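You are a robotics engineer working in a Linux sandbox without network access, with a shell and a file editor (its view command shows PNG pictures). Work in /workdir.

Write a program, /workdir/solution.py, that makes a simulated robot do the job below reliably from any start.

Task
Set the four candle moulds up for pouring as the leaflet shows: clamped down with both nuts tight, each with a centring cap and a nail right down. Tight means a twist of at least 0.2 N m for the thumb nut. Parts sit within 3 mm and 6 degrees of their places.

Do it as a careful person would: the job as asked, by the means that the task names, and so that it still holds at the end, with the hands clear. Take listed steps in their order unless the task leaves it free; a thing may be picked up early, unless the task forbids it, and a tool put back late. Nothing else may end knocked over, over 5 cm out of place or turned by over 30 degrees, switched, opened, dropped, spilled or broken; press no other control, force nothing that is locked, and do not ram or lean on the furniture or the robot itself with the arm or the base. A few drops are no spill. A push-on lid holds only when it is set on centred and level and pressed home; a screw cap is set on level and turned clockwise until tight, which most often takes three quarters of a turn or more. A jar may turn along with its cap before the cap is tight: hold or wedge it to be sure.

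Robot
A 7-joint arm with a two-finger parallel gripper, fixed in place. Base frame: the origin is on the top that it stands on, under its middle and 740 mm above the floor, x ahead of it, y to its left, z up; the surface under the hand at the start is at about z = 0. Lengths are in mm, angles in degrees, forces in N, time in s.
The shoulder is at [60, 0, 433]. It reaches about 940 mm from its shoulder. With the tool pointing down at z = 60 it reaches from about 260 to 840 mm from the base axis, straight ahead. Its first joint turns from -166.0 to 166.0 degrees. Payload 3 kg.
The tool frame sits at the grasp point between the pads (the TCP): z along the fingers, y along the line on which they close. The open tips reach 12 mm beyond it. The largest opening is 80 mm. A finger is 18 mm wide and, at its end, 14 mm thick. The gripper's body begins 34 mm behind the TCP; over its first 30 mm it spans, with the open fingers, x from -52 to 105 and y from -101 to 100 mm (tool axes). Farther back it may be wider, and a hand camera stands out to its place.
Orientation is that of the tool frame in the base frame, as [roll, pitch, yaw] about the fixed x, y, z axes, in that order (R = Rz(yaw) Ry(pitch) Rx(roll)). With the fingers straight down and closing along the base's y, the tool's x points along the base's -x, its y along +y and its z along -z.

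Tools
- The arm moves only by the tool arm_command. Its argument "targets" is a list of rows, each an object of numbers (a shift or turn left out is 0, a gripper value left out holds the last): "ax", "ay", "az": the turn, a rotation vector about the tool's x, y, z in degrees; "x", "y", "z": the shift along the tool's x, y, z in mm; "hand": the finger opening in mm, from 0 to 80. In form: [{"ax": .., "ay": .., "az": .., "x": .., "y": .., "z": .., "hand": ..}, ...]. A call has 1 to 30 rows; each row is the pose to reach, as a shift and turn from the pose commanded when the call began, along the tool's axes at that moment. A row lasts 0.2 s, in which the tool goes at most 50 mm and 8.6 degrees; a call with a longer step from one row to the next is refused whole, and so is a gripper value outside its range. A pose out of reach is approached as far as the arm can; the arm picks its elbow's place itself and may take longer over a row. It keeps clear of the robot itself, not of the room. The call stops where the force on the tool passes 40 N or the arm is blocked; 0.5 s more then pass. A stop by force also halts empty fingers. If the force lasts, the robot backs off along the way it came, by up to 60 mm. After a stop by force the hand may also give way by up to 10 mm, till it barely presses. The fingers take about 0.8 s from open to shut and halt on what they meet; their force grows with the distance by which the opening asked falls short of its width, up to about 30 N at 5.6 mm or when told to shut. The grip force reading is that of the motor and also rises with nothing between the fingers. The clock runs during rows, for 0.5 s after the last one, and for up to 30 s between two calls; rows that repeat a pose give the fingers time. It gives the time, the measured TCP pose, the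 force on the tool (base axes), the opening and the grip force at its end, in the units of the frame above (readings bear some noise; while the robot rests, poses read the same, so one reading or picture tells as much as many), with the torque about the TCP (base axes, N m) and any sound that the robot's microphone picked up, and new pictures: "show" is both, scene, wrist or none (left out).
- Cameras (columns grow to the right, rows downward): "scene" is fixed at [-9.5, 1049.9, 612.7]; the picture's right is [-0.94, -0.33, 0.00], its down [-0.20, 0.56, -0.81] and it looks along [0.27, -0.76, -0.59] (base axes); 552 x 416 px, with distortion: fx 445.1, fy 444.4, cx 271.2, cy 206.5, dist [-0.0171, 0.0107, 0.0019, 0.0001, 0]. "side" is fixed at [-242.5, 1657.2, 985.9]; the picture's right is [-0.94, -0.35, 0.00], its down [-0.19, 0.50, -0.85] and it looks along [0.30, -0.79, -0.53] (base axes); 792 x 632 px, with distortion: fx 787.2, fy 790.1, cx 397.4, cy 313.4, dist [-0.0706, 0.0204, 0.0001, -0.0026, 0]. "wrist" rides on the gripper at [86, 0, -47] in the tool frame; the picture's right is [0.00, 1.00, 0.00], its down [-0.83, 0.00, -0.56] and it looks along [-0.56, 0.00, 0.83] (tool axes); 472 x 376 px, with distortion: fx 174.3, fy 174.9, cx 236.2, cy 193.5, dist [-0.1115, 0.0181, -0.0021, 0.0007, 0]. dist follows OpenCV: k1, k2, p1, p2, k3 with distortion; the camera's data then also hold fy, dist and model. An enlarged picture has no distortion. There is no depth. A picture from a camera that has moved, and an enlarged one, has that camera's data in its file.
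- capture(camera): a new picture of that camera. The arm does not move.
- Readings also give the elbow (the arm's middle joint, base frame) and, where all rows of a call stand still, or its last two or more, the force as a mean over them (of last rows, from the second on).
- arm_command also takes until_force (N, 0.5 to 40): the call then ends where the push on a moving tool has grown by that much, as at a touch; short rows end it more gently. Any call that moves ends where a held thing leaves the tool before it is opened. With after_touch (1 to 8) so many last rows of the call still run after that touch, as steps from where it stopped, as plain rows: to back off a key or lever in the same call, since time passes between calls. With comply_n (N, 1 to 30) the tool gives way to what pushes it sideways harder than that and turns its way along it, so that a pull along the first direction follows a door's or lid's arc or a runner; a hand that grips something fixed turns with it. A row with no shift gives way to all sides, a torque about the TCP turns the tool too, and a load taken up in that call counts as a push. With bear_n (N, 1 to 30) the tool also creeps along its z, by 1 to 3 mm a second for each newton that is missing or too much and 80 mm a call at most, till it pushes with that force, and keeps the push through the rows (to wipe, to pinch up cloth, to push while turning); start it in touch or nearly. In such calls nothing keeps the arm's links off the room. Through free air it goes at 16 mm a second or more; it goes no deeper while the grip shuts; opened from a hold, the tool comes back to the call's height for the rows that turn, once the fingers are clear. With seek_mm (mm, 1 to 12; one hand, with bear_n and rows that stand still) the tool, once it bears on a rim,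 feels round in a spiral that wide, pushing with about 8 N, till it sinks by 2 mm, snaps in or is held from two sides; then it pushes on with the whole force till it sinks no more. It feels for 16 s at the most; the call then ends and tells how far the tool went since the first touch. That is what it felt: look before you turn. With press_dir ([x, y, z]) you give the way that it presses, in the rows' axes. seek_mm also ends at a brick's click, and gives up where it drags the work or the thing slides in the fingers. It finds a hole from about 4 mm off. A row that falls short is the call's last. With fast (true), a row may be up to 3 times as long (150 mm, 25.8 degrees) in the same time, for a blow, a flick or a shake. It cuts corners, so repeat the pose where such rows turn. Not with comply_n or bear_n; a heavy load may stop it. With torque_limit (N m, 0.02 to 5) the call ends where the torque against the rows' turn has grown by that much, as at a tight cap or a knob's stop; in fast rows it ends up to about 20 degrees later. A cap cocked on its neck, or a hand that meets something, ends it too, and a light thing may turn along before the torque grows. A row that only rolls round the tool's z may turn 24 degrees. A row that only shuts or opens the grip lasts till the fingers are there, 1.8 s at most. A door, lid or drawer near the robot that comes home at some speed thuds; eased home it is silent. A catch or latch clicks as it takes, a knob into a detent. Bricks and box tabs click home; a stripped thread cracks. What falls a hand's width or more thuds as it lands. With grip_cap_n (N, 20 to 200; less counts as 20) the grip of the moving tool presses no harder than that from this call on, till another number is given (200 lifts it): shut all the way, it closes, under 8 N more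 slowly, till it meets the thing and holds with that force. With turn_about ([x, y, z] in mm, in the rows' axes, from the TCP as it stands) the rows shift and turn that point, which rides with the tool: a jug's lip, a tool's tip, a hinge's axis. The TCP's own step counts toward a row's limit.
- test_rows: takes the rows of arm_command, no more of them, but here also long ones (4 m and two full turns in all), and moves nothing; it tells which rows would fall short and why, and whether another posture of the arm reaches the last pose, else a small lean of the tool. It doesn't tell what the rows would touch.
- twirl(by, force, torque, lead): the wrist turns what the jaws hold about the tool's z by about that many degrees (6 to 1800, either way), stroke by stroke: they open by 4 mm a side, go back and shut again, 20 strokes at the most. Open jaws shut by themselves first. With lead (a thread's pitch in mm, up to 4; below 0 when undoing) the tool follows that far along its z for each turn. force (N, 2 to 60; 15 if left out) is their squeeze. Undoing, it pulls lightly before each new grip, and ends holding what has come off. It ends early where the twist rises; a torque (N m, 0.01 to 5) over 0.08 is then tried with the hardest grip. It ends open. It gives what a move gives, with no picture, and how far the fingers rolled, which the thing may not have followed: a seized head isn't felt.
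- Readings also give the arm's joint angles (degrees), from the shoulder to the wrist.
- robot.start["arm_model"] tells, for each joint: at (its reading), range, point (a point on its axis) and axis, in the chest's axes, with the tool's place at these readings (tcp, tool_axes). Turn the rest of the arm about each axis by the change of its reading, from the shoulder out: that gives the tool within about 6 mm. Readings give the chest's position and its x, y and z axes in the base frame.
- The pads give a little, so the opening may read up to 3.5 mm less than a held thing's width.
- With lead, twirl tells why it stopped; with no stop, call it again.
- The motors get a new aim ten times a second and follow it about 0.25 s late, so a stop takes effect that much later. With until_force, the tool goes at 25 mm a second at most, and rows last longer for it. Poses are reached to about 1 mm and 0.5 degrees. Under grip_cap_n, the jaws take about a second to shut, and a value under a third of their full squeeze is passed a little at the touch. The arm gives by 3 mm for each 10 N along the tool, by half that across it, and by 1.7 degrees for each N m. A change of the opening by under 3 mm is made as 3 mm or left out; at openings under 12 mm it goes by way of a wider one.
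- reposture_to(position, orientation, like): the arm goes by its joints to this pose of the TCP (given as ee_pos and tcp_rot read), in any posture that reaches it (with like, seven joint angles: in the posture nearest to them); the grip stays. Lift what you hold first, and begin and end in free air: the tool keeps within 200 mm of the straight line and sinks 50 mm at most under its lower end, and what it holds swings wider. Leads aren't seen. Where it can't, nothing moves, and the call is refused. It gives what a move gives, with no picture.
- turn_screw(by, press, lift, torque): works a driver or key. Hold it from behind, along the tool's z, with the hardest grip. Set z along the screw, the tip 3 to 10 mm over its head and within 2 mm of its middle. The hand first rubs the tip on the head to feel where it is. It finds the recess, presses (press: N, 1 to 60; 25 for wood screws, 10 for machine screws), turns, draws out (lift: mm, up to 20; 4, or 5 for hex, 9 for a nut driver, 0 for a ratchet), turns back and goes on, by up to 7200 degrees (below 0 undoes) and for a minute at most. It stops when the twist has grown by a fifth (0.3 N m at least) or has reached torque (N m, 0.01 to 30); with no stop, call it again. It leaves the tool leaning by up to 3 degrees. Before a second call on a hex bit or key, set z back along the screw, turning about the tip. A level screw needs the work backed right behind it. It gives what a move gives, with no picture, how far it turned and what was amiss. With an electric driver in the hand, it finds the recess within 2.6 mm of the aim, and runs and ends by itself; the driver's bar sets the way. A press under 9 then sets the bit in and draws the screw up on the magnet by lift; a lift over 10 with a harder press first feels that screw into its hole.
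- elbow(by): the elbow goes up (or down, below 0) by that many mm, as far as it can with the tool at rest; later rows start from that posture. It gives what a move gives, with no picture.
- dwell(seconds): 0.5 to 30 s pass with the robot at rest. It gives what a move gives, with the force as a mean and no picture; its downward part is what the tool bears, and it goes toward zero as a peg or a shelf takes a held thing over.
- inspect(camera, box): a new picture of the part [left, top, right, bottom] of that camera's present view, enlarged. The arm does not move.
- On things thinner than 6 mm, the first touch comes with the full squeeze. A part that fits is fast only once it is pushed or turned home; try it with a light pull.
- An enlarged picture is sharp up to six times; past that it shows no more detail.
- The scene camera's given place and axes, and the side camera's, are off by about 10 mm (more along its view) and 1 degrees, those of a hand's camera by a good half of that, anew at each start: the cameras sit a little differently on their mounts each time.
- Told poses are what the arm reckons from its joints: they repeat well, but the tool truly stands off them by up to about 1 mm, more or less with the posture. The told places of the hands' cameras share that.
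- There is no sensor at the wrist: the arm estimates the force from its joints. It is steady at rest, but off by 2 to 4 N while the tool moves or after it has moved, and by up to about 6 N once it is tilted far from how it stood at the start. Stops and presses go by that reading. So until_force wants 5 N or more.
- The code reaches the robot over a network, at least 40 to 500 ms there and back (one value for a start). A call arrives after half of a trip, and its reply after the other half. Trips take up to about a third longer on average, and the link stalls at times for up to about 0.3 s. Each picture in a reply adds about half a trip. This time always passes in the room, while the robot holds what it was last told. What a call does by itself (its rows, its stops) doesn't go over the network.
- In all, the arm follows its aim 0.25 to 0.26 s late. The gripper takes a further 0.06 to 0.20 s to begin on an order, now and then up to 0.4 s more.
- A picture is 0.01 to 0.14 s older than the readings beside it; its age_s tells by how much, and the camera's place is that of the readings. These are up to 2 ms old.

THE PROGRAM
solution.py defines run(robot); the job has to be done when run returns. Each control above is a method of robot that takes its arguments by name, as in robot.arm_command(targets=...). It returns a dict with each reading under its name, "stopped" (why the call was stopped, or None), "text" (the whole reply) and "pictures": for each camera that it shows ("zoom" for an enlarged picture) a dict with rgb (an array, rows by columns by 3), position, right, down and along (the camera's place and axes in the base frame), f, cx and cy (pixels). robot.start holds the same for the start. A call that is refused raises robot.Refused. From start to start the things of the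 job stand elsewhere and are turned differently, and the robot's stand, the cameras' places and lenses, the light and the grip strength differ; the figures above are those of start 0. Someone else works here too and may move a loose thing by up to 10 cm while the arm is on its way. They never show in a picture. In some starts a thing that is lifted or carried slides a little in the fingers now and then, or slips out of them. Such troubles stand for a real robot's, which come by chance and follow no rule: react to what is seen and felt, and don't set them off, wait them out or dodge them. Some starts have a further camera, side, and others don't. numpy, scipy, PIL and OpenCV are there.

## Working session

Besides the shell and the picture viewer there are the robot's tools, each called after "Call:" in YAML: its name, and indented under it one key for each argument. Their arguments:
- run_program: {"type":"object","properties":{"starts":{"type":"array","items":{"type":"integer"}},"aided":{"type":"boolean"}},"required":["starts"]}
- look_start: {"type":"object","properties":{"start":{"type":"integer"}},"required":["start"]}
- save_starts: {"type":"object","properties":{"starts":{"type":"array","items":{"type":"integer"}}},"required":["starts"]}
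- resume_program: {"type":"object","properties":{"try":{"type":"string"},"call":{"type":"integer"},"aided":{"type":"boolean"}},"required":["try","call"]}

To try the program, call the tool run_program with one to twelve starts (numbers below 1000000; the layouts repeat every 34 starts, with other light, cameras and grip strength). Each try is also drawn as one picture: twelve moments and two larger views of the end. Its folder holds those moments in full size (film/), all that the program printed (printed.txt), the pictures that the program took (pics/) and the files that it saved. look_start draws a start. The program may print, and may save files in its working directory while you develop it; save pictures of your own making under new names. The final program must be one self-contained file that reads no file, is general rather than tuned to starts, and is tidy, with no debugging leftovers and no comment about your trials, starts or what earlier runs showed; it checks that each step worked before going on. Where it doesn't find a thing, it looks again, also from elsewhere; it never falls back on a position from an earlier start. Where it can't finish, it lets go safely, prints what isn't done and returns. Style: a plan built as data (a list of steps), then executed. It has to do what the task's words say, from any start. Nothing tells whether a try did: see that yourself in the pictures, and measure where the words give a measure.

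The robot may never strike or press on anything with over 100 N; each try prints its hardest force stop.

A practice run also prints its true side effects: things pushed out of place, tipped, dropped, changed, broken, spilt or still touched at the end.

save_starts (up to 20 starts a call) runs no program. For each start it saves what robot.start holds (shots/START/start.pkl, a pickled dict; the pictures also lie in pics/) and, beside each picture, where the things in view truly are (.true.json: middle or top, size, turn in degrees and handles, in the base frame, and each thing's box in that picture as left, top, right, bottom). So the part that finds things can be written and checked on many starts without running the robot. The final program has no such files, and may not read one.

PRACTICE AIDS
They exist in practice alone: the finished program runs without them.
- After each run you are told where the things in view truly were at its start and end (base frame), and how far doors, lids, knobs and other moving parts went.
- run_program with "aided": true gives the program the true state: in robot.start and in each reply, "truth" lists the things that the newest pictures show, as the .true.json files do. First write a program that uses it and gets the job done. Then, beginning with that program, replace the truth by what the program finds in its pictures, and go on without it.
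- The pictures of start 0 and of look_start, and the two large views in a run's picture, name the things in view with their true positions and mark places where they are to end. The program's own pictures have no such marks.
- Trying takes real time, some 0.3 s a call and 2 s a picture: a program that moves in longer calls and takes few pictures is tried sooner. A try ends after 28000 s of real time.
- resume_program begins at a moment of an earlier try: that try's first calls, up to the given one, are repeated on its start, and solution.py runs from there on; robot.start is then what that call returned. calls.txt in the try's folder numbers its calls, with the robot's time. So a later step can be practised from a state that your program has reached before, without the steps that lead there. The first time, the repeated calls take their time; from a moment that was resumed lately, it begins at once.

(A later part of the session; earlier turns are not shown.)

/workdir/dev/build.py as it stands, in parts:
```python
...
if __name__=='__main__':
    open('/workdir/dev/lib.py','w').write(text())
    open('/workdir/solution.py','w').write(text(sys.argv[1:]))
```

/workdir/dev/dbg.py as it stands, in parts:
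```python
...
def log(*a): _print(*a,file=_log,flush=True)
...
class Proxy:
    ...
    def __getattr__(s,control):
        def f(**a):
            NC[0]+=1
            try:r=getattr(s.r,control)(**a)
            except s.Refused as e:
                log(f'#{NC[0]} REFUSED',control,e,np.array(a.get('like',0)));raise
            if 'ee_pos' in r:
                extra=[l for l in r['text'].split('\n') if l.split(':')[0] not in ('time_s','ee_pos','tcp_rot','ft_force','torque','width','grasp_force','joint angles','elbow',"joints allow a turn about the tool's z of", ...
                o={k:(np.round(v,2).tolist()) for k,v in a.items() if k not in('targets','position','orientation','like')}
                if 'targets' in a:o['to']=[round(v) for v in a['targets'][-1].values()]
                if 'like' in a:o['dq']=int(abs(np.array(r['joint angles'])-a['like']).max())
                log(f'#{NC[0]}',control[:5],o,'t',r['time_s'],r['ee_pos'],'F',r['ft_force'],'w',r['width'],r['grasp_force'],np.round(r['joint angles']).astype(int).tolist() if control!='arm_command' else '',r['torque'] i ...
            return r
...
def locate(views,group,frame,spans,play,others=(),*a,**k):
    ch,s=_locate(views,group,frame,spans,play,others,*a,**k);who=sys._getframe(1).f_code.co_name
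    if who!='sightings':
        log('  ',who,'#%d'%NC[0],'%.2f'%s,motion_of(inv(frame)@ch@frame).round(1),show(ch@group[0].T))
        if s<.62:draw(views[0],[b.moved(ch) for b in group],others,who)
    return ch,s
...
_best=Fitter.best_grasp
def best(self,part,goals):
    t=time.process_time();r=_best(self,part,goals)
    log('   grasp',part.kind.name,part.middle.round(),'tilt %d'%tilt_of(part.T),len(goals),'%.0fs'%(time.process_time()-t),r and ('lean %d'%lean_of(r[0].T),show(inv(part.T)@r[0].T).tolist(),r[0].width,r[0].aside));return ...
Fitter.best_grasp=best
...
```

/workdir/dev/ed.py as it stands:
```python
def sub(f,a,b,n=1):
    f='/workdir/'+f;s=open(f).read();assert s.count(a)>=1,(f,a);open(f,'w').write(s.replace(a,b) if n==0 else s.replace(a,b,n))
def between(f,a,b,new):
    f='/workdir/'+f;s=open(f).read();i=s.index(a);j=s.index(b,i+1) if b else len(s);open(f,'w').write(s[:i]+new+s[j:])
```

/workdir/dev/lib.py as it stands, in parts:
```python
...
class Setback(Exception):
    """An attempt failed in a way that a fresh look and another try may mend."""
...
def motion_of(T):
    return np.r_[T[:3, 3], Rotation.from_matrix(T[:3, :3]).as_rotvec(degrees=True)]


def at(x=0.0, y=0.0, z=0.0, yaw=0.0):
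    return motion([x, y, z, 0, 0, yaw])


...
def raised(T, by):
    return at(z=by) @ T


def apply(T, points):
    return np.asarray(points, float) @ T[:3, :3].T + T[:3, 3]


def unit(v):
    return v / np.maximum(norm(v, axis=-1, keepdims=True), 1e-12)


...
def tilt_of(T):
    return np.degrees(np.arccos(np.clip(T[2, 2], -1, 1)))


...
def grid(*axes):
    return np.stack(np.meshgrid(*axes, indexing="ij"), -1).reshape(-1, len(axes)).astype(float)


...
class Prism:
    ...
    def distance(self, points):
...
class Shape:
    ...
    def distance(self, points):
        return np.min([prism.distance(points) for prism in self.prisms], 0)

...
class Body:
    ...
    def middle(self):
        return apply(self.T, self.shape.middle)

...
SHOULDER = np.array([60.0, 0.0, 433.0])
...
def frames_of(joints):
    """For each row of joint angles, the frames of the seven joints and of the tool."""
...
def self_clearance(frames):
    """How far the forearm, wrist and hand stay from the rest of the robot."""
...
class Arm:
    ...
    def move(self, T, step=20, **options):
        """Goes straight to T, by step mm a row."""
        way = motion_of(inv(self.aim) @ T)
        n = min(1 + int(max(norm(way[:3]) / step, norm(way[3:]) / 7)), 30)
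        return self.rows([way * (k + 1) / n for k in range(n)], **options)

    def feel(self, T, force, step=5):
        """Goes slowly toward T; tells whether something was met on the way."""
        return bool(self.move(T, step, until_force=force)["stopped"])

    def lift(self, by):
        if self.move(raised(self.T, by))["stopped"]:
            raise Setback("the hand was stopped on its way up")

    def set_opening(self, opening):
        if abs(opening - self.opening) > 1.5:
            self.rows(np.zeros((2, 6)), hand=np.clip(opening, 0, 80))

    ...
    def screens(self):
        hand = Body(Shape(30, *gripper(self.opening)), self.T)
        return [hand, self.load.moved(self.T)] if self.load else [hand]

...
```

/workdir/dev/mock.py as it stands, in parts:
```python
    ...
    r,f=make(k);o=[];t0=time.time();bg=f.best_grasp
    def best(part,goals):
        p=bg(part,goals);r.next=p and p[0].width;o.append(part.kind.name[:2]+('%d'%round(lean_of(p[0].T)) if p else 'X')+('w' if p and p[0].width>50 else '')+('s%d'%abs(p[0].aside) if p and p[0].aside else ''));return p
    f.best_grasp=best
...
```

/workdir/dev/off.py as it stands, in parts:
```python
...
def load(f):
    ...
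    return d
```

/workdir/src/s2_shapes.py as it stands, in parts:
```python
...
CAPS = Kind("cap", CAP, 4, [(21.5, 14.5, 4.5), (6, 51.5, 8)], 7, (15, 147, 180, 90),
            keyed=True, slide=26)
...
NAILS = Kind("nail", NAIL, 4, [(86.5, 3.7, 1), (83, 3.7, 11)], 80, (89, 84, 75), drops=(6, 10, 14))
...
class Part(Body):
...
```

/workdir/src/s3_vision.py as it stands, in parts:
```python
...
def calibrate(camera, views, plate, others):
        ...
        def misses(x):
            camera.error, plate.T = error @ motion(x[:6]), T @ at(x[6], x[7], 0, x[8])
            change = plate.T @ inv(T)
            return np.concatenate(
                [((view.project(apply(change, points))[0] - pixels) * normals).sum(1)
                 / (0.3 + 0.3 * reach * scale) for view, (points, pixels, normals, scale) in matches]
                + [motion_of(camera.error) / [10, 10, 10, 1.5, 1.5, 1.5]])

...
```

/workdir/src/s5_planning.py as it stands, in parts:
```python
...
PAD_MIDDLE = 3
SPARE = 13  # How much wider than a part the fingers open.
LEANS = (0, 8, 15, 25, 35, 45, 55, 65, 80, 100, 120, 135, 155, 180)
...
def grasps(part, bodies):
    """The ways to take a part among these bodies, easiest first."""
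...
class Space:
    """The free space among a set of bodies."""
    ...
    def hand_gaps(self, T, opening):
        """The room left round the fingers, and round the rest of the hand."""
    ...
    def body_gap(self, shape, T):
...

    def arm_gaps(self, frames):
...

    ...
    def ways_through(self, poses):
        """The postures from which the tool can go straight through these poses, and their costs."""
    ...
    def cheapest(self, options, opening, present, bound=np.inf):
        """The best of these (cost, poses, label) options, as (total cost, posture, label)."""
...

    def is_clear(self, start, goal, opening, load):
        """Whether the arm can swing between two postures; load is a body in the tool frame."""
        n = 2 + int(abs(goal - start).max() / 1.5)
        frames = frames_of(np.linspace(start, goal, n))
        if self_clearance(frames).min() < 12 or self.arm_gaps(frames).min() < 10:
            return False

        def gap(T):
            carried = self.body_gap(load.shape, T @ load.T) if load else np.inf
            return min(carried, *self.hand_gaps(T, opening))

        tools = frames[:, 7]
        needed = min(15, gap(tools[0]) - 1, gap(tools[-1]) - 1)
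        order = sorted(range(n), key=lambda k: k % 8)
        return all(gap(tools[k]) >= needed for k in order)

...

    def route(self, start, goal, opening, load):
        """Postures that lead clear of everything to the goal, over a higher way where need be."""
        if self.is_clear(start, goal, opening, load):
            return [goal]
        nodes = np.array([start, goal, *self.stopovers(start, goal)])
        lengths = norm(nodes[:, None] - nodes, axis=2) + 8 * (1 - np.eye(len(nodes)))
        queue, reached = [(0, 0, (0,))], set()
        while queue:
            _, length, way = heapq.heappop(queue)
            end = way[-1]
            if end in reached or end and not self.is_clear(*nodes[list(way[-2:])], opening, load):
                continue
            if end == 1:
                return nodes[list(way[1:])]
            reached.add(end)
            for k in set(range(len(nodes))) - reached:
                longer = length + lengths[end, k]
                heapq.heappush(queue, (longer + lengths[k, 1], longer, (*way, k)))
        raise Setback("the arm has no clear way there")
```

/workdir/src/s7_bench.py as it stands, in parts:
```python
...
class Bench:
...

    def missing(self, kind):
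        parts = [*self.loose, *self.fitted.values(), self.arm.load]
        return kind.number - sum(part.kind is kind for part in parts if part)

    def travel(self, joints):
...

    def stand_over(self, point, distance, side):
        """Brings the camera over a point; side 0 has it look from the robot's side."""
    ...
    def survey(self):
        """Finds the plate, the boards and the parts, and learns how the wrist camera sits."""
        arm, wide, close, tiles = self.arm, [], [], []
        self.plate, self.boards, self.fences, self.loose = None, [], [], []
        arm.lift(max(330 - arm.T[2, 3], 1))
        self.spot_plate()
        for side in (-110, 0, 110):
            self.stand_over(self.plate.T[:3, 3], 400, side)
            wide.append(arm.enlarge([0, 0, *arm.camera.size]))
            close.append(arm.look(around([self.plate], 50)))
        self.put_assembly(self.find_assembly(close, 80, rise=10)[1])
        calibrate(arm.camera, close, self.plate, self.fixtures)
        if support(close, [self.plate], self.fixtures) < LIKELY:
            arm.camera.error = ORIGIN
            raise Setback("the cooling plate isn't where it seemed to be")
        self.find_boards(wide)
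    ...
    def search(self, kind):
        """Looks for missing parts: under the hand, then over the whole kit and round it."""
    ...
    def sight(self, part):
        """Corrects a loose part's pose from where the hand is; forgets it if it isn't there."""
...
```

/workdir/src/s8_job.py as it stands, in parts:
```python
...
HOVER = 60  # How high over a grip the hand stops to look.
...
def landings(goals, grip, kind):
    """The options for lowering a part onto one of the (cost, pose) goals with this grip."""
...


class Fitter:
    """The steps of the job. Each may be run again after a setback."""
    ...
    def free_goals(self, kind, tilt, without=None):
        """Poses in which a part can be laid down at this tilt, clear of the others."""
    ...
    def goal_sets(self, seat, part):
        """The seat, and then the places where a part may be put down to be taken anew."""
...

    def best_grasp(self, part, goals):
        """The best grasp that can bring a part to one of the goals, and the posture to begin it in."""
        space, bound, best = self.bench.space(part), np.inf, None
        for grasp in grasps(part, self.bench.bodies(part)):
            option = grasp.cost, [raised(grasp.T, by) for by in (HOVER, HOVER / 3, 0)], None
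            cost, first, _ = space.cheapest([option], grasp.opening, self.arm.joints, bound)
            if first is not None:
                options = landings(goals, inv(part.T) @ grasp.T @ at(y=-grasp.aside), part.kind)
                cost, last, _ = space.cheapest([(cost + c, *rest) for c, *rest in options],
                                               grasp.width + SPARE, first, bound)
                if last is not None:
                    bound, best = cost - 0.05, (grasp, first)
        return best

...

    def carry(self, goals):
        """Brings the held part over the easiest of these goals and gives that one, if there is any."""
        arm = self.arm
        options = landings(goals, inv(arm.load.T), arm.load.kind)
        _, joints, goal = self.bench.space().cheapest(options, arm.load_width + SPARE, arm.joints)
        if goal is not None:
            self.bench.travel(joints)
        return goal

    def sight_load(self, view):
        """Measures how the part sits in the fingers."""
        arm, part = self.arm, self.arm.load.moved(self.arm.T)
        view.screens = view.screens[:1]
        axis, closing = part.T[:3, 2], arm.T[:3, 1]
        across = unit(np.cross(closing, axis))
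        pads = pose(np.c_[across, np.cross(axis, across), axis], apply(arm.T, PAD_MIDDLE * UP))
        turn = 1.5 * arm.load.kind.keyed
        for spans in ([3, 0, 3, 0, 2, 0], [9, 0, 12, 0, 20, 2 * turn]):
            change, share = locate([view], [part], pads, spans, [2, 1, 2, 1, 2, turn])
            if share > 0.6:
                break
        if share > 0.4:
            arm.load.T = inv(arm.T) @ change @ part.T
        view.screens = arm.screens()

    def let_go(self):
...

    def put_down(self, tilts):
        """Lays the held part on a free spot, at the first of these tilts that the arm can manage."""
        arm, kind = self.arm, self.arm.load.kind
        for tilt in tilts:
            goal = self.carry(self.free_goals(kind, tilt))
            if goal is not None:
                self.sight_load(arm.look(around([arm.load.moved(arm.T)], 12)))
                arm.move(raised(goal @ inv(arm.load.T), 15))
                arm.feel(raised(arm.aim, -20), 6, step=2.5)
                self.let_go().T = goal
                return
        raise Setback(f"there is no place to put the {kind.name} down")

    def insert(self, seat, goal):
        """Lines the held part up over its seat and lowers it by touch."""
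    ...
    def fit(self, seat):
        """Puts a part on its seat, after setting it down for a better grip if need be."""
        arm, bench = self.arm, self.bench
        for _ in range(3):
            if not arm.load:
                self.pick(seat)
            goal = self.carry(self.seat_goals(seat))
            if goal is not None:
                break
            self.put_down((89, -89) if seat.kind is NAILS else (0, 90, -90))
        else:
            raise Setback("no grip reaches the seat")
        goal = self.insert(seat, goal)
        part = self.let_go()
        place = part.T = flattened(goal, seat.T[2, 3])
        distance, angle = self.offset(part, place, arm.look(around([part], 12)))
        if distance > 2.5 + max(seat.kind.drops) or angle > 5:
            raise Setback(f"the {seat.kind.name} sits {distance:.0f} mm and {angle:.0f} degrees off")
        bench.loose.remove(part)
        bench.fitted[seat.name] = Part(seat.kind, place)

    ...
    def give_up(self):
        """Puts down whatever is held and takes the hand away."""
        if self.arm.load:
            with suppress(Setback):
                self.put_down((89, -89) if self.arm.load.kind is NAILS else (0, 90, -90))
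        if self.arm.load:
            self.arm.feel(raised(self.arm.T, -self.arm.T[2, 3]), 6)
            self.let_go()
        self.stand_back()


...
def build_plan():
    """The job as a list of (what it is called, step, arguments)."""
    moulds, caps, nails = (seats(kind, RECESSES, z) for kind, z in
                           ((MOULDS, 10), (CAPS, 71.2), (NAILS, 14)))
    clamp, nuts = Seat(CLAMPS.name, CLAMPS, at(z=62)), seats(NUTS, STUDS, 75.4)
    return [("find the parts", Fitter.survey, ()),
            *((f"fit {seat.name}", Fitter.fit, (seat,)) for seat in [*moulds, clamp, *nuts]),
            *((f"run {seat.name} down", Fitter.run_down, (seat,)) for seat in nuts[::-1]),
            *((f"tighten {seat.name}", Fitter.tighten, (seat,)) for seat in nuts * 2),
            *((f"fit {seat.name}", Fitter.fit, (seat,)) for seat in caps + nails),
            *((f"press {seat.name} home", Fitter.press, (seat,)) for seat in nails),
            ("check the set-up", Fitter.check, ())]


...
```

```bash
cd /workdir && cut -c1-260 runs/011_start1/log.txt | sed -n '/fit mould 1/,$p' | head -50
```

```text
== fit mould 1 #50
   grasp mould [ 417. -164.   43.] tilt 0 24 3s ('lean 0', [0.0, 0.0, 65.5, -180.0, 0.0, 105.0], 44.5, np.float64(0.0))
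#51 repos {'dq': 0} t 135.7 [656.0, 25.4, 168.5] F [0.1, 0.7, -0.7] w 79.9 0.1 [7, 32, -5, 116, 11, 33, -35]   
#52 repos {'dq': 1} t 138.3 [416.5, -164.3, 135.4] F [0.8, 0.2, -1.8] w 79.9 0.1 [0, 18, -17, 154, 33, 10, 26]   
#53 arm_c {'to': [0, 0, 0, 0, 0, 0, 58]} t 140.2 [416.9, -164.0, 135.2] F [0.4, 0.3, -1.6] w 58.1 0.1    
   sight #54 0.90 [-0.1  0.3 -0.6 -0.1 -0.   0. ] [ 416.5 -163.8    8.9   -0.1   -0.     0. ]
#55 arm_c {'to': [0, 0, 16, 0, 0, 0]} t 142.2 [416.5, -163.3, 119.6] F [-1.0, -1.4, -0.7] w 58.1 0.1    
#56 arm_c {'until_force': 8, 'to': [0, 0, 45, 0, 0, 0]} t 145.2 [416.3, -163.1, 74.9] F [-0.7, -0.6, -0.1] w 58.1 0.1    
#57 arm_c {'to': [0, 0, 0, 0, 0, 0, 0]} t 147.4 [416.2, -163.1, 74.9] F [-0.5, -0.4, 0.3] w 44.3 38.6    
#58 arm_c {'to': [1, 0, -61, 0, 0, 0]} t 149.2 [416.3, -162.8, 135.3] F [-1.1, 0.7, -1.9] w 44.3 39.0    
#59 repos {'dq': 0} t 152.0 [524.9, -212.3, 141.3] F [-4.1, 3.5, 0.2] w 44.3 39.1 [0, 29, -22, 132, 27, 24, 32]   
#60 repos {'dq': 2} t 154.5 [438.1, 35.0, 108.4] F [-0.1, 0.4, -1.6] w 44.3 39.0 [19, 22, -6, 154, 33, 4, 39]   
   sight_load #61 0.85 [ 0.4 -0.3 -0.4 -0.2  1.1  0. ] [437.1  35.5  42.6   1.1   0.6  16.7]
   sight_assembly #61 0.83 [-0.1  0.3  0.3  0.   0.  -0.1] [435.8  88.1   0.3   0.    0.   46.5]
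#62 arm_c {'to': [1, 0, 15, 0, -1, 0]} t 157.5 [437.7, 35.5, 93.1] F [-0.5, -0.2, -1.6] w 44.3 38.9    
#63 arm_c {'until_force': 7, 'to': [0, 0, 20, 0, 0, 0]} t 160.7 [437.6, 36.4, 75.6] F [-1.1, 0.0, 0.8] w 44.3 38.7   stopped in row 9: the force on the tool changed by as much as was asked ["stopped in row 9: the force on the tool changed by as much as was ask
#64 arm_c {'to': [0, 0, 0, 0, 0, 0, 54]} t 162.2 [437.6, 36.4, 75.6] F [-0.9, -0.1, 0.5] w 54.3 0.0    
#65 arm_c {'to': [-1, 0, -45, 0, 0, 0]} t 163.9 [436.4, 36.3, 120.9] F [-0.9, 0.7, -0.9] w 54.3 0.0    
   offset #66 0.82 [ 0.4  0.5 -0.2 -0.1 -0.   0. ] [437.6  36.2   9.8  -0.1  -0.   16.5]
== fit mould 2 #66
   grasp mould [ 354. -216.   44.] tilt 0 24 3s ('lean 0', [0.0, 0.0, 65.5, 180.0, 0.0, 45.0], 44.5, np.float64(0.0))
#67 repos {'dq': 1} t 169.8 [436.1, 36.7, 139.7] F [-0.7, -0.5, -1.9] w 54.3 0.0 [28, 16, -16, 157, 28, 8, 44]   
#68 repos {'dq': 0} t 171.6 [353.1, -216.9, 135.6] F [-0.4, -0.3, -1.5] w 54.3 0.1 [3, 19, -28, 156, 51, 11, 59]   
#69 arm_c {'to': [0, 0, 0, 0, 0, 0, 58]} t 173.1 [353.5, -216.4, 135.1] F [-1.3, -0.8, -1.7] w 57.5 0.0    
   sight #70 0.87 [-0.1  0.4 -0.7 -0.1  0.1  0. ] [ 353.4 -216.1    8.9   -0.1    0.1    2. ]
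#71 arm_c {'to': [0, 0, 16, 0, 0, 0]} t 175.5 [353.8, -216.3, 119.5] F [-1.2, 0.5, 0.9] w 57.5 0.0    
#72 arm_c {'until_force': 8, 'to': [0, 0, 45, 0, 0, 0]} t 178.5 [354.0, -215.8, 74.4] F [0.0, -1.1, -1.2] w 57.5 0.0    
#73 arm_c {'to': [0, 0, 0, 0, 0, 0, 0]} t 180.3 [353.9, -215.7, 74.5] F [-0.3, -0.7, -0.9] w 44.3 39.3    
#74 arm_c {'to': [0, 0, -60, 0, 0, 0]} t 182.1 [353.6, -215.4, 134.4] F [-0.3, -0.3, -2.3] w 44.3 39.3    
#75 repos {'dq': 0} t 184.9 [450.0, -286.9, 139.3] F [-1.0, -0.7, -0.1] w 44.3 38.3 [2, 30, -33, 136, 41, 24, 67]   
#76 repos {'dq': 7} t 186.9 [437.4, 14.9, 114.1] F [-0.5, -1.0, -1.5] w 44.3 38.9 [27, 23, -13, 153, 55, 5, 61]  the force on the tool passed its limit at 49 N (the readings are from after the stop) 
!! fit mould 2: the arm fell short: the force on the tool passed its limit at 49 N (the readings are from after the stop); the commanded pose is now the measured one
#77 repos {'dq': 1} t 188.8 [385.4, 85.0, 110.0] F [6.0, -2.9, 3.6] w 44.3 38.7 [35, 21, -6, 158, 59, 2, 58]   
   sight_load #78 0.21 [ 2.9 -0.2  1.6 -0.7 -2.5 -0. ] [385.3  78.5  46.2  -2.3   2.4  46.6]
   sight_load #78 0.35 [ 10.   -0.3  -4.2  -0.5 -20.6  -0.1] [386.2  52.1  44.7 -15.6  14.8  44.5]
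   sight_assembly #78 0.05 [-0.8  5.  -1.9  0.   0.   0.9] [431.7  91.8  -1.9   0.    0.   47.4]
#79 repos {'dq': 0} t 194.1 [412.0, 125.2, 309.2] F [-1.3, -0.9, -0.8] w 44.0 38.1 [-7, -21, 28, 159, 15, 41, 66]   
#81 repos {'dq': 2} t 198.8 [430.5, 44.3, 308.6] F [0.0, -0.5, -0.5] w 44.0 38.0 [70, -43, -68, 155, -49, 56, -40]   
   sightings PLATE 47 1s 0.62 [425  98  43] 0; 0.22 [461 130  43] 0; 0.17 [459 189  43] 0;
!! fit mould 2: the cooling plate isn't where it was
!! fit mould 2: the arm has no clear way there
!! fit mould 2: the arm has no clear way there
!! fit mould 2: the arm has no clear way there
!! fit mould 2: the arm has no clear way there
== let go #82
#83 repos {'dq': 0} t 214.7 [485.1, -81.8, 98.0] F [-0.5, -0.3, -0.6] w 44.0 38.5 [-1, 28, -5, 146, 20, 8, -11]   
   sight_load #84 0.13 [ 3.5 -0.   0.8  0.  -4.   0. ] [492.8 -83.7  33.5  -3.    2.7 120.2]
   sight_load #84 0.26 [  8.5  -0.1   1.4  -0.1 -19.9  -0. ] [513.9 -89.5  37.6 -14.4  14.  118.5]
#85 arm_c {'to': [0, 0, 18, 0, 0, 0]} t 216.9 [485.2, -81.8, 80.5] F [-0.1, -1.2, -0.8] w 44.0 38.2    
#86 arm_c {'until_force': 6, 'to': [0, 0, 20, 0, 0, 0]} t 219.7 [484.8, -81.8, 61.0] F [-2.2, 0.2, -1.1] w 44.0 38.1    
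```

```bash
cd /workdir && cat > /tmp/e.py <<'EOF'
import sys;sys.path.insert(0,'/workdir/dev')
from ed import *
f='src/s5_planning.py'
between(f,'    def is_clear(','    def route(','''    def gap(self, T, opening, load):
        """The room left round the hand and its load, a body posed in the tool frame."""
        carried = self.body_gap(load.shape, T @ load.T) if load else np.inf
        return min(carried, *self.hand_gaps(T, opening))

    def is_clear(self, start, goal, opening, load):
        """Whether the arm can swing between two postures; it may be tight only near the ends."""
        n = 2 + int(abs(goal - start).max() / 1.2)
        frames = frames_of(np.linspace(start, goal, n))
        if self_clearance(frames).min() < 12 or self.arm_gaps(frames).min() < 10:
            return False
        tools, needed = frames[:, 7], BERTH
        for end in tools[[0, -1]]:
            away = norm(tools[:, :3, 3] - end[:3, 3], axis=1)
            needed = np.minimum(needed, self.gap(end, opening, load) - 1 + away / 8)
        return all(self.gap(tools[k], opening, load) >= needed[k]
                   for k in sorted(range(n), key=lambda k: k % 8))

    def stopovers(self, start, goal, opening, load):
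        """Free postures above the two ends of a swing and above its middle."""
        level = frames_of([start, goal])[:, 7, 2, 3].max()
        for joints in np.linspace(start, goal, 3):
            T = frames_of(joints)[0, 7]
            for rise, out in grid((5, 35, 70, 120, 190), (0, 50, -50, 120)):
                above = at(*out * unit(T[:2, 3] - SHOULDER[:2]), level + rise - T[2, 3]) @ T
                choices, costs = self.ways_through([above])
                if len(choices) and self.gap(above, opening, load) > BERTH + 1:
                    yield choices[np.argmin(costs + norm(choices - joints, axis=1) / 10)]

''')
sub(f,"*self.stopovers(start, goal)]","*self.stopovers(start, goal, opening, load)]")
sub(f,"SPARE = 13","BERTH = 17  # The room that the hand keeps from things as it swings past.\nSPARE = 13")
sub('src/s3_vision.py',"+ [motion_of(camera.error) / [10, 10, 10, 1.5, 1.5, 1.5]])","+ [motion_of(camera.error) / [30, 30, 30, 3, 3, 3]] * 100)")
sub('src/s7_bench.py',"self.stand_over(self.plate.T[:3, 3], 400, side)","self.stand_over(apply(self.plate.T, (side / 2, 0, 0)), 400, side)")
f='src/s8_job.py'
between(f,'    def best_grasp(','    def carry(','''    def best_grasp(self, part, goals, coming=()):
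        """The best grasp that can bring a part to one of the goals, and the posture to begin it in."""
        bodies = [*self.bench.bodies(part), *coming]
        space, bound, best = Space(bodies + self.bench.fences), np.inf, None
        for grasp in grasps(part, bodies):
            option = grasp.cost, [raised(grasp.T, by) for by in (HOVER, HOVER / 3, 0)], None
            cost, first, _ = space.cheapest([option], grasp.opening, self.arm.joints, bound)
            if first is not None:
                options = landings(goals, inv(part.T) @ grasp.T @ at(y=-grasp.aside), part.kind)
                cost, last, _ = space.cheapest([(cost + c, *rest) for c, *rest in options],
                                               grasp.width + SPARE, first, bound)
                if last is not None:
                    bound, best = cost - 0.05, (grasp._replace(cost=cost), first)
        return best

    def pick(self, seat):
        """Takes up a part for this seat."""
        bench, kind = self.bench, seat.kind
        if bench.missing(kind):
            bench.search(kind)
        for part in sorted(bench.stock(kind),
                           key=lambda part: (tilt_of(part.T) > 5, -norm(part.middle - SHOULDER))):
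            for goals in self.goal_sets(seat, part):
                if plan := self.best_grasp(part, goals):
                    return self.take(part, *plan)
        raise Setback(f"no {kind.name} was found that the hand can take")

    def take(self, part, grasp, joints):
        arm, bench, kind = self.arm, self.bench, part.kind
        bench.travel(joints)
        arm.set_opening(grasp.opening)
        T = bench.sight(part) @ grasp.T
        arm.move(raised(T, HOVER - 15))
        if arm.feel(T, 8):
            raise Setback(f"the fingers met something on the way to the {kind.name}")
        arm.set_opening(0)
        part.T = T @ at(y=grasp.aside) @ inv(T) @ part.T
        if abs(arm.opening - grasp.width) > min(3, grasp.width / 2):
            arm.set_opening(grasp.opening)
            raise Setback(f"the fingers didn't close on the {kind.name}")
        bench.loose.remove(part)
        arm.load, arm.load_width = Part(kind, inv(T) @ part.T), grasp.width
        arm.lift(HOVER)

    def make_room(self, seats):
        """Moves aside the caps that the hand couldn't get at once these seats are filled."""
        coming = [Part(seat.kind, self.bench.plate.T @ seat.T) for seat in seats]
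        if self.arm.load:
            self.put_down()
        for cap in self.bench.stock(CAPS):
            if min(body.distance(cap.skin).min() for body in coming) < 100:
                goals = self.free_goals(CAPS, 0, cap)
                if not self.best_grasp(cap, goals, coming) and (plan := self.best_grasp(cap, goals)):
                    self.take(cap, *plan)
                    self.put_down()

''')
sub(f,'''    def put_down(self, tilts):
        """Lays the held part on a free spot, at the first of these tilts that the arm can manage."""
        arm, kind = self.arm, self.arm.load.kind
        for tilt in tilts:''','''    def put_down(self):
        """Sets the held part on a free spot, upright if it can be."""
        arm, kind = self.arm, self.arm.load.kind
        for tilt in (89, -89) if kind is NAILS else (0, 90, -90):''')
sub(f,"self.put_down((89, -89) if seat.kind is NAILS else (0, 90, -90))","self.put_down()")
sub(f,"self.put_down((89, -89) if self.arm.load.kind is NAILS else (0, 90, -90))","self.put_down()")
sub(f,"""for seat in [*moulds, clamp, *nuts]),""","""for seat in moulds),
            ("make room round the plate", Fitter.make_room, ([clamp, *nuts],)),
            *((f"fit {seat.name}", Fitter.fit, (seat,)) for seat in [clamp, *nuts]),""")
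sub('src/s7_bench.py',"    def missing(self","""    def stock(self, kind):
        return [part for part in self.loose if part.kind is kind]

    def missing(self""")
sub(f,"""        for spans in ([3, 0, 3, 0, 2, 0], [9, 0, 12, 0, 20, 2 * turn]):
            change, share = locate([view], [part], pads, spans, [2, 1, 2, 1, 2, turn])
            if share > 0.6:
                break
        if share > 0.4:
            arm.load.T = inv(arm.T) @ change @ part.T
        view.screens = arm.screens()
""","""        for spans in ([3, 0, 3, 0, 2, 0], [9, 0, 12, 0, 50, 2 * turn]):
            change, share = locate([view], [part], pads, spans, [2, 1, 2, 1, 2, turn])
            if share > 0.6:
                break
        if share > 0.4:
            arm.load.T = inv(arm.T) @ change @ part.T
        view.screens = arm.screens()
        if norm(motion_of(inv(part.T) @ arm.T @ arm.load.T)) > 10:
            raise Setback(f"the {arm.load.kind.name} has shifted in the fingers")
""")
sub('dev/dbg.py',"def best(self,part,goals):\n    t=time.process_time();r=_best(self,part,goals)","def best(self,part,goals,*a):\n    t=time.process_time();r=_best(self,part,goals,*a)")
sub('dev/dbg.py',"r[0].width,r[0].aside)","r[0].width,float(r[0].aside),'%.1f'%r[0].cost)")
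sub('dev/dbg.py',"if l.split(':')[0] not in","if not l.startswith('stopped') and l.split(':')[0] not in")
sub('dev/dbg.py',"(r['stopped'] or '').split(';')[0]","(r['stopped'] or '').split(';')[0].replace('the force on the tool changed by as much as was asked','touch')")
sub('dev/mock.py',"def best(part,goals):\n        p=bg(part,goals)","def best(part,goals,*a):\n        p=bg(part,goals,*a)")
sub('dev/mock.py',"if p and p[0].aside else ''))","if p and p[0].aside else '')+('?' if a else '')+('(%.0f)'%p[0].cost if p and p[0].cost>4 else ''))")
EOF
python3 /tmp/e.py; python3 dev/build.py dev/dbg.py; export OMP_NUM_THREADS=1 OPENBLAS_NUM_THREADS=1; (python3 dev/mock.py 12 14 & python3 dev/mock.py 0 21; wait)
```

```text
0 ca8s26?(5) nu15(4) ca8s26(5) ca15 ca25 | 62 2624 104s
12 caX? ca15s13(6) nu8 nu35(4) ca15 ca25(4) | 67 3276 181s
21 ca45s26?(11) nu45(5) ca25 ca45s26(12) ca25(5) | 67 3113 154s
14 caX? ca45(5) nu8 ca45(5) ca45 | 73 3025 188s
```

Call:
run_program:
  starts: [0,1]

```text
start 0: the program ran to its end; ended at 1299 s after 436 calls; force stops 0; side effects: none; picture: runs/012_start0/film.png
truly, at the start (base frame, mm): cooling plate middle [257.0, 368.0, 43.0], turned -98.0 degrees; single mould middle [297.0, 179.0, 43.0], turned -91.0 degrees; centring cap middle [202.0, 182.0, 21.0], turned -91.0 degrees; long nail middle [274.0, 688.0, 59.0], turned -90.0 degrees; single mould middle [311.0, 97.0, 43.0], turned -7.0 degrees; centring cap middle [200.0, 100.0, 21.0], turned -91.0 degrees; long nail middle [274.0, 643.0, 59.0], turned -90.0 degrees; single mould middle [392.0, 177.0, 43.0], turned -91.0 degrees; centring cap middle [198.0, 18.0, 21.0], turned -91.0 degrees; long nail middle [274.0, 598.0, 59.0], turned -90.0 degrees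; single mould middle [390.0, 95.0, 43.0], turned -91.0 degrees; centring cap middle [293.0, 15.0, 21.0], turned -91.0 degrees; long nail middle [274.0, 553.0, 59.0], turned -90.0 degrees; clamp plate middle [382.0, 620.0, 25.0], turned -90.0 degrees; thumb nut middle [201.0, 686.0, 17.0], turned -119.0 degrees; thumb nut middle [212.0, 575.0, 17.0], turned -90.0 degrees
truly, at the end (base frame, mm): cooling plate middle [257.0, 367.0, 43.0], turned -98.0 degrees; single mould middle [299.0, 399.0, 44.0], turned -50.0 degrees; centring cap middle [215.0, 336.0, 82.0], turned 80.0 degrees; long nail middle [289.0, 704.0, 59.0], turned -99.0 degrees; single mould middle [225.0, 409.0, 44.0], turned -167.0 degrees; centring cap middle [299.0, 399.0, 83.0], turned 81.0 degrees; long nail middle [283.0, 659.0, 59.0], turned -99.0 degrees; single mould middle [288.0, 325.0, 44.0], turned -57.0 degrees; centring cap middle [376.0, 68.0, 21.0], turned 0.0 degrees; long nail middle [276.0, 615.0, 59.0], turned -106.0 degrees; single mould middle [215.0, 336.0, 44.0], turned -39.0 degrees; centring cap middle [289.0, 325.0, 83.0], turned 81.0 degrees; long nail middle [273.0, 570.0, 59.0], turned -121.0 degrees; clamp plate middle [257.0, 368.0, 78.0], turned -98.0 degrees; thumb nut middle [244.0, 278.0, 76.0], turned 25.0 degrees; thumb nut middle [269.0, 456.0, 76.0], turned -108.0 degrees
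#60 fit mould 1: the mould stopped 10 mm above its seat
#98 fit mould 3: the mould stopped 7 mm above its seat
#127 fit clamp plate: the clamp plate isn't where it was
#268 fit nut 1: the nut stopped 10 mm above its seat
#411 fit cap 4: reposture_to was refused: it found no way there; nothing moved
#414 fit cap 4: reposture_to was refused: it found no way there; nothing moved
#417 fit cap 4: reposture_to was refused: it found no way there; nothing moved
#420 fit cap 4: reposture_to was refused: it found no way there; nothing moved
#423 fit cap 4: reposture_to was refused: it found no way there; nothing moved
#426 fit cap 4: reposture_to was refused: it found no way there; nothing moved
#436 Not done: fit cap 4, fit nail 1, fit nail 2, fit nail 3, fit nail 4, press nail 1 home, press nail 2 home, press nail 3 home, press nail 4 home, check the set-up

start 1: the program ran to its end; ended at 418 s after 180 calls; force stops 2, the hardest at 45 N; side effects: none; picture: runs/012_start1/film.png
truly, at the start (base frame, mm): cooling plate middle [436.0, 89.0, 43.0], turned -133.0 degrees; single mould middle [356.0, -90.0, 43.0], turned -140.0 degrees; centring cap middle [296.0, -17.0, 21.0], turned -140.0 degrees; long nail middle [688.0, 298.0, 59.0], turned -136.0 degrees; single mould middle [293.0, -143.0, 43.0], turned -140.0 degrees; centring cap middle [232.0, -70.0, 21.0], turned -140.0 degrees; long nail middle [656.0, 266.0, 59.0], turned -136.0 degrees; single mould middle [417.0, -163.0, 43.0], turned -140.0 degrees; centring cap middle [169.0, -122.0, 21.0], turned -140.0 degrees; long nail middle [624.0, 235.0, 59.0], turned -136.0 degrees; single mould middle [354.0, -216.0, 43.0], turned -140.0 degrees; centring cap middle [230.0, -195.0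, 21.0], turned -140.0 degrees; long nail middle [592.0, 203.0, 59.0], turned -136.0 degrees; clamp plate middle [715.0, 173.0, 25.0], turned -136.0 degrees; thumb nut middle [633.0, 353.0, 17.0], turned 2.0 degrees; thumb nut middle [528.0, 243.0, 17.0], turned -143.0 degrees
truly, at the end (base frame, mm): cooling plate middle [436.0, 89.0, 43.0], turned -133.0 degrees; single mould middle [488.0, 91.0, 44.0], turned -96.0 degrees; centring cap middle [296.0, -17.0, 21.0], turned -140.0 degrees; long nail middle [731.0, 292.0, 59.0], turned -139.0 degrees; single mould middle [434.0, 141.0, 44.0], turned -44.0 degrees; centring cap middle [232.0, -70.0, 21.0], turned -140.0 degrees; long nail middle [701.0, 259.0, 59.0], turned -134.0 degrees; single mould middle [438.0, 37.0, 44.0], turned -109.0 degrees; centring cap middle [169.0, -122.0, 21.0], turned -140.0 degrees; long nail middle [670.0, 225.0, 59.0], turned -134.0 degrees; single mould middle [384.0, 87.0, 44.0], turned -64.0 degrees; centring cap middle [230.0, -195.0, 21.0], turned -140.0 degrees; long nail middle [640.0, 192.0, 59.0], turned -140.0 degrees; clamp plate middle [436.0, 88.0, 78.0], turned -133.0 degrees; thumb nut middle [671.0, 344.0, 17.0], turned 5.0 degrees; thumb nut middle [572.0, 229.0, 17.0], turned -140.0 degrees
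#70 fit mould 2: the mould stopped 10 mm above its seat
#109 fit mould 4: the mould stopped 7 mm above its seat
#120 fit clamp plate: the clamp plate isn't where it was
#154 fit nut 1: the fingers met something on the way to the nut
#159 fit nut 1: the fingers met something on the way to the nut
#164 fit nut 1: the fingers met something on the way to the nut
#169 fit nut 1: the fingers met something on the way to the nut
#174 fit nut 1: the fingers met something on the way to the nut
#179 fit nut 1: the fingers met something on the way to the nut
#180 Not done: fit nut 1, fit nut 2, run nut 2 down, run nut 1 down, tighten nut 1, tighten nut 2, tighten nut 1, tighten nut 2, fit cap 1, fit cap 2, fit cap 3, fit cap 4, fit nail 1, fit nail 2, fit nail 3, fit nail 4, press nail 1 home, press nail 2 home, press nail 3 home, press nail 4 home, check the set-up
```

```bash
cd /workdir && cat > dev/lg.sh <<'EOF'
#!/bin/bash
# lg.sh run from to
awk -v a=$2 -v b=$3 '/^#[0-9]+/{n=substr($1,2)+0} n>=a&&n<=b' /workdir/runs/$1/log.txt | sed -e "s/'//g" -e 's/, /,/g' -e 's/until_force/uf/' -e 's/  */ /g' | cut -c1-${4:-190}
EOF
chmod +x dev/lg.sh; dev/lg.sh 012_start0 50 67; echo; dev/lg.sh 012_start0 94 104; echo; dev/lg.sh 012_start1 118 156
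```

```text
#50 arm_c {to: [0,0,0,0,0,0,58]} t 98.7 [391.8,176.8,134.6] F [1.1,1.4,1.3] w 57.9 0.2 
 sight #51 0.88 [-0.4 -0.1 -0.2 0.1 0. 0. ] [391.6 177. 8.9 0.1 0. 2. ]
#52 arm_c {to: [0,0,15,0,0,0]} t 99.6 [391.4,177.1,119.8] F [0.2,1.2,1.2] w 57.9 0.1 
#53 arm_c {uf: 8,to: [0,0,45,0,0,0]} t 102.2 [391.1,176.8,74.1] F [0.1,0.7,1.4] w 57.9 0.1 
#54 arm_c {to: [0,0,0,0,0,0,0]} t 104.0 [391.2,176.8,74.3] F [0.2,0.7,1.5] w 44.2 29.9 
#55 arm_c {to: [0,0,-60,0,0,0]} t 105.2 [390.7,176.8,135.0] F [1.2,2.8,-0.4] w 44.2 29.9 
#56 repos {dq: 2} t 107.5 [289.4,325.6,108.6] F [2.3,1.4,-0.7] w 44.2 29.6 [69,24,-7,151,29,6,-19] 
 sight_load #57 0.73 [ 0.7 -0.1 -0. -0.1 -0.1 0. ] [290.1 326.1 43.1 -0.1 -0.1 36.8]
 sight_assembly #57 0.84 [-0. 0.1 0.4 0. 0. 0.1] [257. 367.9 0.4 0. 0. 82.1]
#58 arm_c {to: [1,0,16,0,0,0]} t 108.5 [288.6,325.1,92.9] F [1.2,0.8,1.2] w 44.2 29.5 
#59 arm_c {uf: 7,to: [0,0,20,0,0,0]} t 110.2 [288.9,325.4,85.8] F [-0.3,1.5,2.4] w 44.2 29.8 stopped in row 5: touch 
#60 arm_c {to: [0,0,-23,0,0,0]} t 111.9 [288.0,325.7,108.8] F [1.2,0.3,-1.1] w 44.2 29.8 
!! fit mould 1: the mould stopped 10 mm above its seat
#61 repos {dq: 0} t 113.1 [288.1,325.6,108.8] F [1.2,0.2,-1.2] w 44.2 29.5 [69,23,-7,152,29,6,-19] 
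 sight_load #62 0.75 [ 0.3 -0.2 0.2 -0. 0. 0. ] [289.1 326.2 43.5 -0.1 -0.1 36.8]
 sight_assembly #62 0.83 [ 0. -0.3 0.7 0. 0. -0.1] [257.3 367.8 0.7 0. 0. 81.9]
#63 arm_c {to: [0,0,16,0,0,0]} t 114.1 [288.2,325.8,92.9] F [1.5,1.3,0.3] w 44.2 29.4 
#64 arm_c {uf: 7,to: [0,0,20,0,0,0]} t 116.5 [288.5,325.2,75.0] F [-0.1,2.3,1.0] w 44.2 29.6 stopped in row 8: touch 
#65 arm_c {to: [0,0,0,0,0,0,54]} t 117.6 [288.5,325.2,75.0] F [0.3,2.4,1.0] w 54.4 0.0 
#66 arm_c {to: [0,0,-45,0,0,0]} t 118.8 [288.0,325.5,120.4] F [0.3,2.1,0.5] w 54.4 0.0 
 offset #67 0.86 [ 0.1 -0.4 0.1 0.1 0. 0. ] [288.8 325.6 10.1 0.1 -0. 36.9]
== fit mould 2 #67
 grasp mould [390. 95. 43.] tilt 0 24 6s (lean 0,[0.0,0.0,65.5,180.0,0.0,135.0],44.5,0.0,0.5)

#95 arm_c {to: [0,0,16,0,0,0]} t 169.4 [298.7,398.2,92.4] F [0.1,1.3,-2.1] w 44.2 30.1 
#96 arm_c {uf: 7,to: [0,0,20,0,0,0]} t 171.2 [299.1,399.4,83.8] F [-0.8,2.8,0.6] w 44.2 29.8 stopped in row 6: touch 
#97 arm_c {uf: 18,to: [0,0,14,0,0,0]} t 172.6 [297.8,399.2,82.3] F [-1.1,1.8,-0.4] w 44.2 29.5 stopped in row 5: touch 
#98 arm_c {to: [0,0,-26,0,0,0]} t 173.7 [299.1,398.7,109.1] F [-0.7,1.3,-0.9] w 44.2 30.0 
!! fit mould 3: the mould stopped 7 mm above its seat
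#99 repos {dq: 0} t 174.8 [299.0,398.8,109.0] F [-0.7,1.4,-1.0] w 44.2 30.3 [80,29,-16,139,31,14,74] 
 sight_load #100 0.88 [-0.3 0.1 0.5 0. 0.2 0. ] [299.3 399. 43.4 0. -0.2 37.2]
 sight_assembly #100 0.82 [0. 0.4 0.1 0. 0. 0.1] [257.1 367.8 0.1 0. 0. 82.1]
#101 arm_c {to: [0,0,16,0,0,0]} t 175.9 [298.4,398.6,92.8] F [0.2,1.5,0.8] w 44.2 29.6 
#102 arm_c {uf: 7,to: [0,0,20,0,0,0]} t 178.4 [298.6,399.4,75.2] F [1.3,1.5,1.8] w 44.2 30.2 stopped in row 9: touch 
#103 arm_c {to: [0,0,0,0,0,0,54]} t 179.6 [298.6,399.4,75.2] F [1.4,1.6,1.8] w 54.4 0.2 
#104 arm_c {to: [0,0,-45,0,0,0]} t 180.7 [298.8,398.4,120.3] F [0.9,1.6,-0.8] w 54.4 0.0 
 offset #105 0.85 [ 0.1 -0.2 -0.1 0.1 -0. 0. ] [298.8 399.2 9.9 0.1 -0.1 37.1]
== fit mould 4 #105
 grasp mould [311. 97. 43.] tilt 0 24 6s (lean 0,[0.0,0.0,65.5,180.0,0.0,0.0],44.5,0.0,1.0)

#118 repos {dq: 0} t 264.1 [714.5,171.5,90.2] F [-0.9,-1.3,-1.7] w 54.3 0.0 [3,53,13,92,-17,37,-109] 
#119 arm_c {to: [0,0,0,0,0,0,31]} t 265.7 [714.5,171.1,90.4] F [-0.8,-1.3,-1.7] w 31.3 0.2 
 sight #120 0.06 [ 3.4 2.8 0.1 0. -0.1 0.4] [718.3 174.4 8.6 -0. -0.1 44.7]
!! fit clamp plate: the clamp plate isnt where it was
#121 arm_c {uf: 15,to: [0,1,-59,0,0,0]} t 270.0 [714.0,170.6,150.1] F [-0.4,-1.1,-2.5] w 31.3 0.2 
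#122 arm_c {to: [0,0,0,0,0,0,80]} t 272.1 [714.0,170.8,149.9] F [-0.4,-1.1,-2.4] w 79.9 0.0 
#123 repos {dq: 0} t 277.7 [697.8,192.5,261.4] F [-1.0,0.5,-0.7] w 79.9 0.1 [28,32,-12,100,8,49,67] 
#128 repos {dq: 0} t 285.1 [711.0,143.0,261.8] F [-0.6,0.0,0.2] w 79.9 0.1 [2,32,12,100,-8,49,-67] 
 sightings CLAMP 47 6s 0.93 [762 167 24] 0; 0.40 [812 221 25] 0; 0.40 [711 113 25] 0; 0.31 [653 256 25] 0; 0.31 [708 217 24] 0;
 sightings NAIL 1 3s 0.55 [734 291 59] 0; 0.53 [702 257 60] 0; 0.45 [673 225 58] 0; 0.44 [621 139 59] 0; 0.44 [631 130 59] 0;
 sightings NUT 1 3s 0.85 [572 228 17] 0; 0.83 [671 342 17] 0; 0.43 [667 334 15] 0; 0.31 [781 -25 8] 0; 0.27 [781 327 7] 0;
 sightings NAIL 214 28s 0.48 [816 107 3] 89; 0.47 [853 228 15] 88; 0.45 [802 93 3] 88; 0.43 [774 62 2] 90; 0.43 [782 71 2] 89;
 grasp clamp plate [762. 167. 24.] tilt 0 2 1s (lean 0,[0.0,-0.0,22.0,180.0,0.0,90.0],18,0.0,0.6)
#133 repos {dq: 0} t 322.2 [761.2,167.3,89.7] F [-1.0,0.2,-0.7] w 79.9 0.0 [22,60,-11,79,14,43,49] 
#134 arm_c {to: [0,0,0,0,0,0,31]} t 324.3 [761.2,167.2,89.8] F [-1.0,0.2,-0.7] w 31.3 0.0 
 sight #135 0.86 [-0.1 0.2 -0.1 -0.1 0.1 0. ] [761.6 167.2 8.3 -0. 0.1 47. ]
#136 arm_c {to: [0,0,15,0,0,0]} t 326.5 [761.3,167.5,75.3] F [-0.3,-1.6,-0.8] w 31.3 0.0 
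#137 arm_c {uf: 8,to: [0,0,45,0,0,0]} t 329.6 [761.3,167.1,30.3] F [-1.0,-0.7,-0.3] w 31.3 0.0 
#138 arm_c {to: [0,0,0,0,0,0,0]} t 331.3 [761.3,167.1,30.1] F [-0.9,-0.5,-0.3] w 17.8 38.9 
#139 arm_c {to: [0,0,-60,0,0,0]} t 333.0 [760.8,167.1,89.8] F [-1.6,-0.5,-2.1] w 18.1 39.0 
#140 repos {dq: 0} t 335.6 [673.9,156.5,165.1] F [-0.9,0.0,-1.7] w 18.1 39.4 [28,38,-15,108,18,36,45] 
#141 repos {dq: 1} t 338.2 [435.4,87.6,130.1] F [0.0,0.6,-0.5] w 18.1 38.6 [31,18,-12,155,27,8,36] 
 sight_load #142 0.82 [ 0.1 -0.3 0.1 -0.1 0.2 -0.2] [435.2 87.3 108.2 0.2 0.3 46.6]
 sight_assembly #142 0.73 [-0. -0.4 -0.1 0. 0. -0. ] [436.1 87.5 -0.1 0. 0. 46.7]
#143 arm_c {to: [0,0,16,0,0,0]} t 340.7 [435.7,88.0,113.8] F [-0.2,0.0,-1.1] w 18.1 38.5 
#144 arm_c {uf: 7,to: [0,0,33,0,0,0]} t 343.5 [436.1,87.9,98.3] F [-0.2,0.2,-1.7] w 18.1 38.7 stopped in row 9: touch 
#145 arm_c {uf: 18,to: [0,0,20,0,0,0]} t 346.3 [436.0,87.8,83.2] F [-4.6,1.0,13.1] w 18.1 38.8 
#146 arm_c {to: [0,0,0,0,0,0,28]} t 348.4 [436.1,87.9,83.1] F [-1.1,0.8,-1.0] w 28.1 0.1 
#147 arm_c {to: [0,0,-45,0,0,0]} t 350.0 [435.9,87.9,121.9] F [-1.4,0.0,-0.9] w 28.1 0.0 
 offset #148 0.69 [-0.2 -0.2 -0.6 0. -0. -0.1] [435.9 87.3 61.4 0. -0. 46.6]
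== fit nut 1 #148
 grasp nut [671. 342. 17.] tilt 0 24 1s (lean 0,[0.0,0.0,15.5,-180.0,0.0,-135.0],25,0.0,1.0)
#149 repos {dq: 0} t 354.5 [623.2,251.8,242.2] F [-0.5,0.4,-1.3] w 28.1 0.0 [29,26,-6,113,8,41,13] 
#150 repos {dq: 0} t 356.5 [670.4,341.8,83.9] F [-0.6,-0.1,0.2] w 28.1 0.0 [28,56,1,85,-2,39,-19] 
#151 arm_c {to: [0,0,0,0,0,0,38]} t 358.1 [670.3,341.7,83.9] F [-1.0,-0.3,0.2] w 38.1 0.0 
 sight #152 0.82 [ 0.1 0.2 -0.1 -0. 0.1 0. ] [670.7 342.4 8.6 -0. 0.1 4. ]
#153 arm_c {to: [0,0,15,0,0,0]} t 360.3 [671.5,343.0,72.9] F [-1.6,-1.8,6.6] w 38.1 0.0 
#154 arm_c {uf: 8,to: [1,1,49,-1,0,0]} t 361.9 [673.7,344.0,71.9] F [-0.7,0.5,-0.2] w 38.1 0.1 stopped in row 3: touch 
!! fit nut 1: the fingers met something on the way to the nut
#155 arm_c {uf: 15,to: [-1,-3,-78,0,0,0]} t 366.1 [673.3,343.6,149.5] F [0.0,0.0,-1.3] w 38.1 0.0 
 grasp nut [671. 342. 17.] tilt 0 24 1s (lean 0,[-0.0,0.0,15.5,-180.0,0.0,-135.0],25,0.0,0.9)
#156 repos {dq: 0} t 368.5 [670.3,342.0,84.2] F [-0.4,-0.6,-0.7] w 38.1 0.0 [28,56,1,85,-2,38,-18] 
 sight #157 0.81 [-0.1 0.2 -0.1 0. -0. 0. ] [670.6 342.6 8.5 -0. 0.1 4. ]
```

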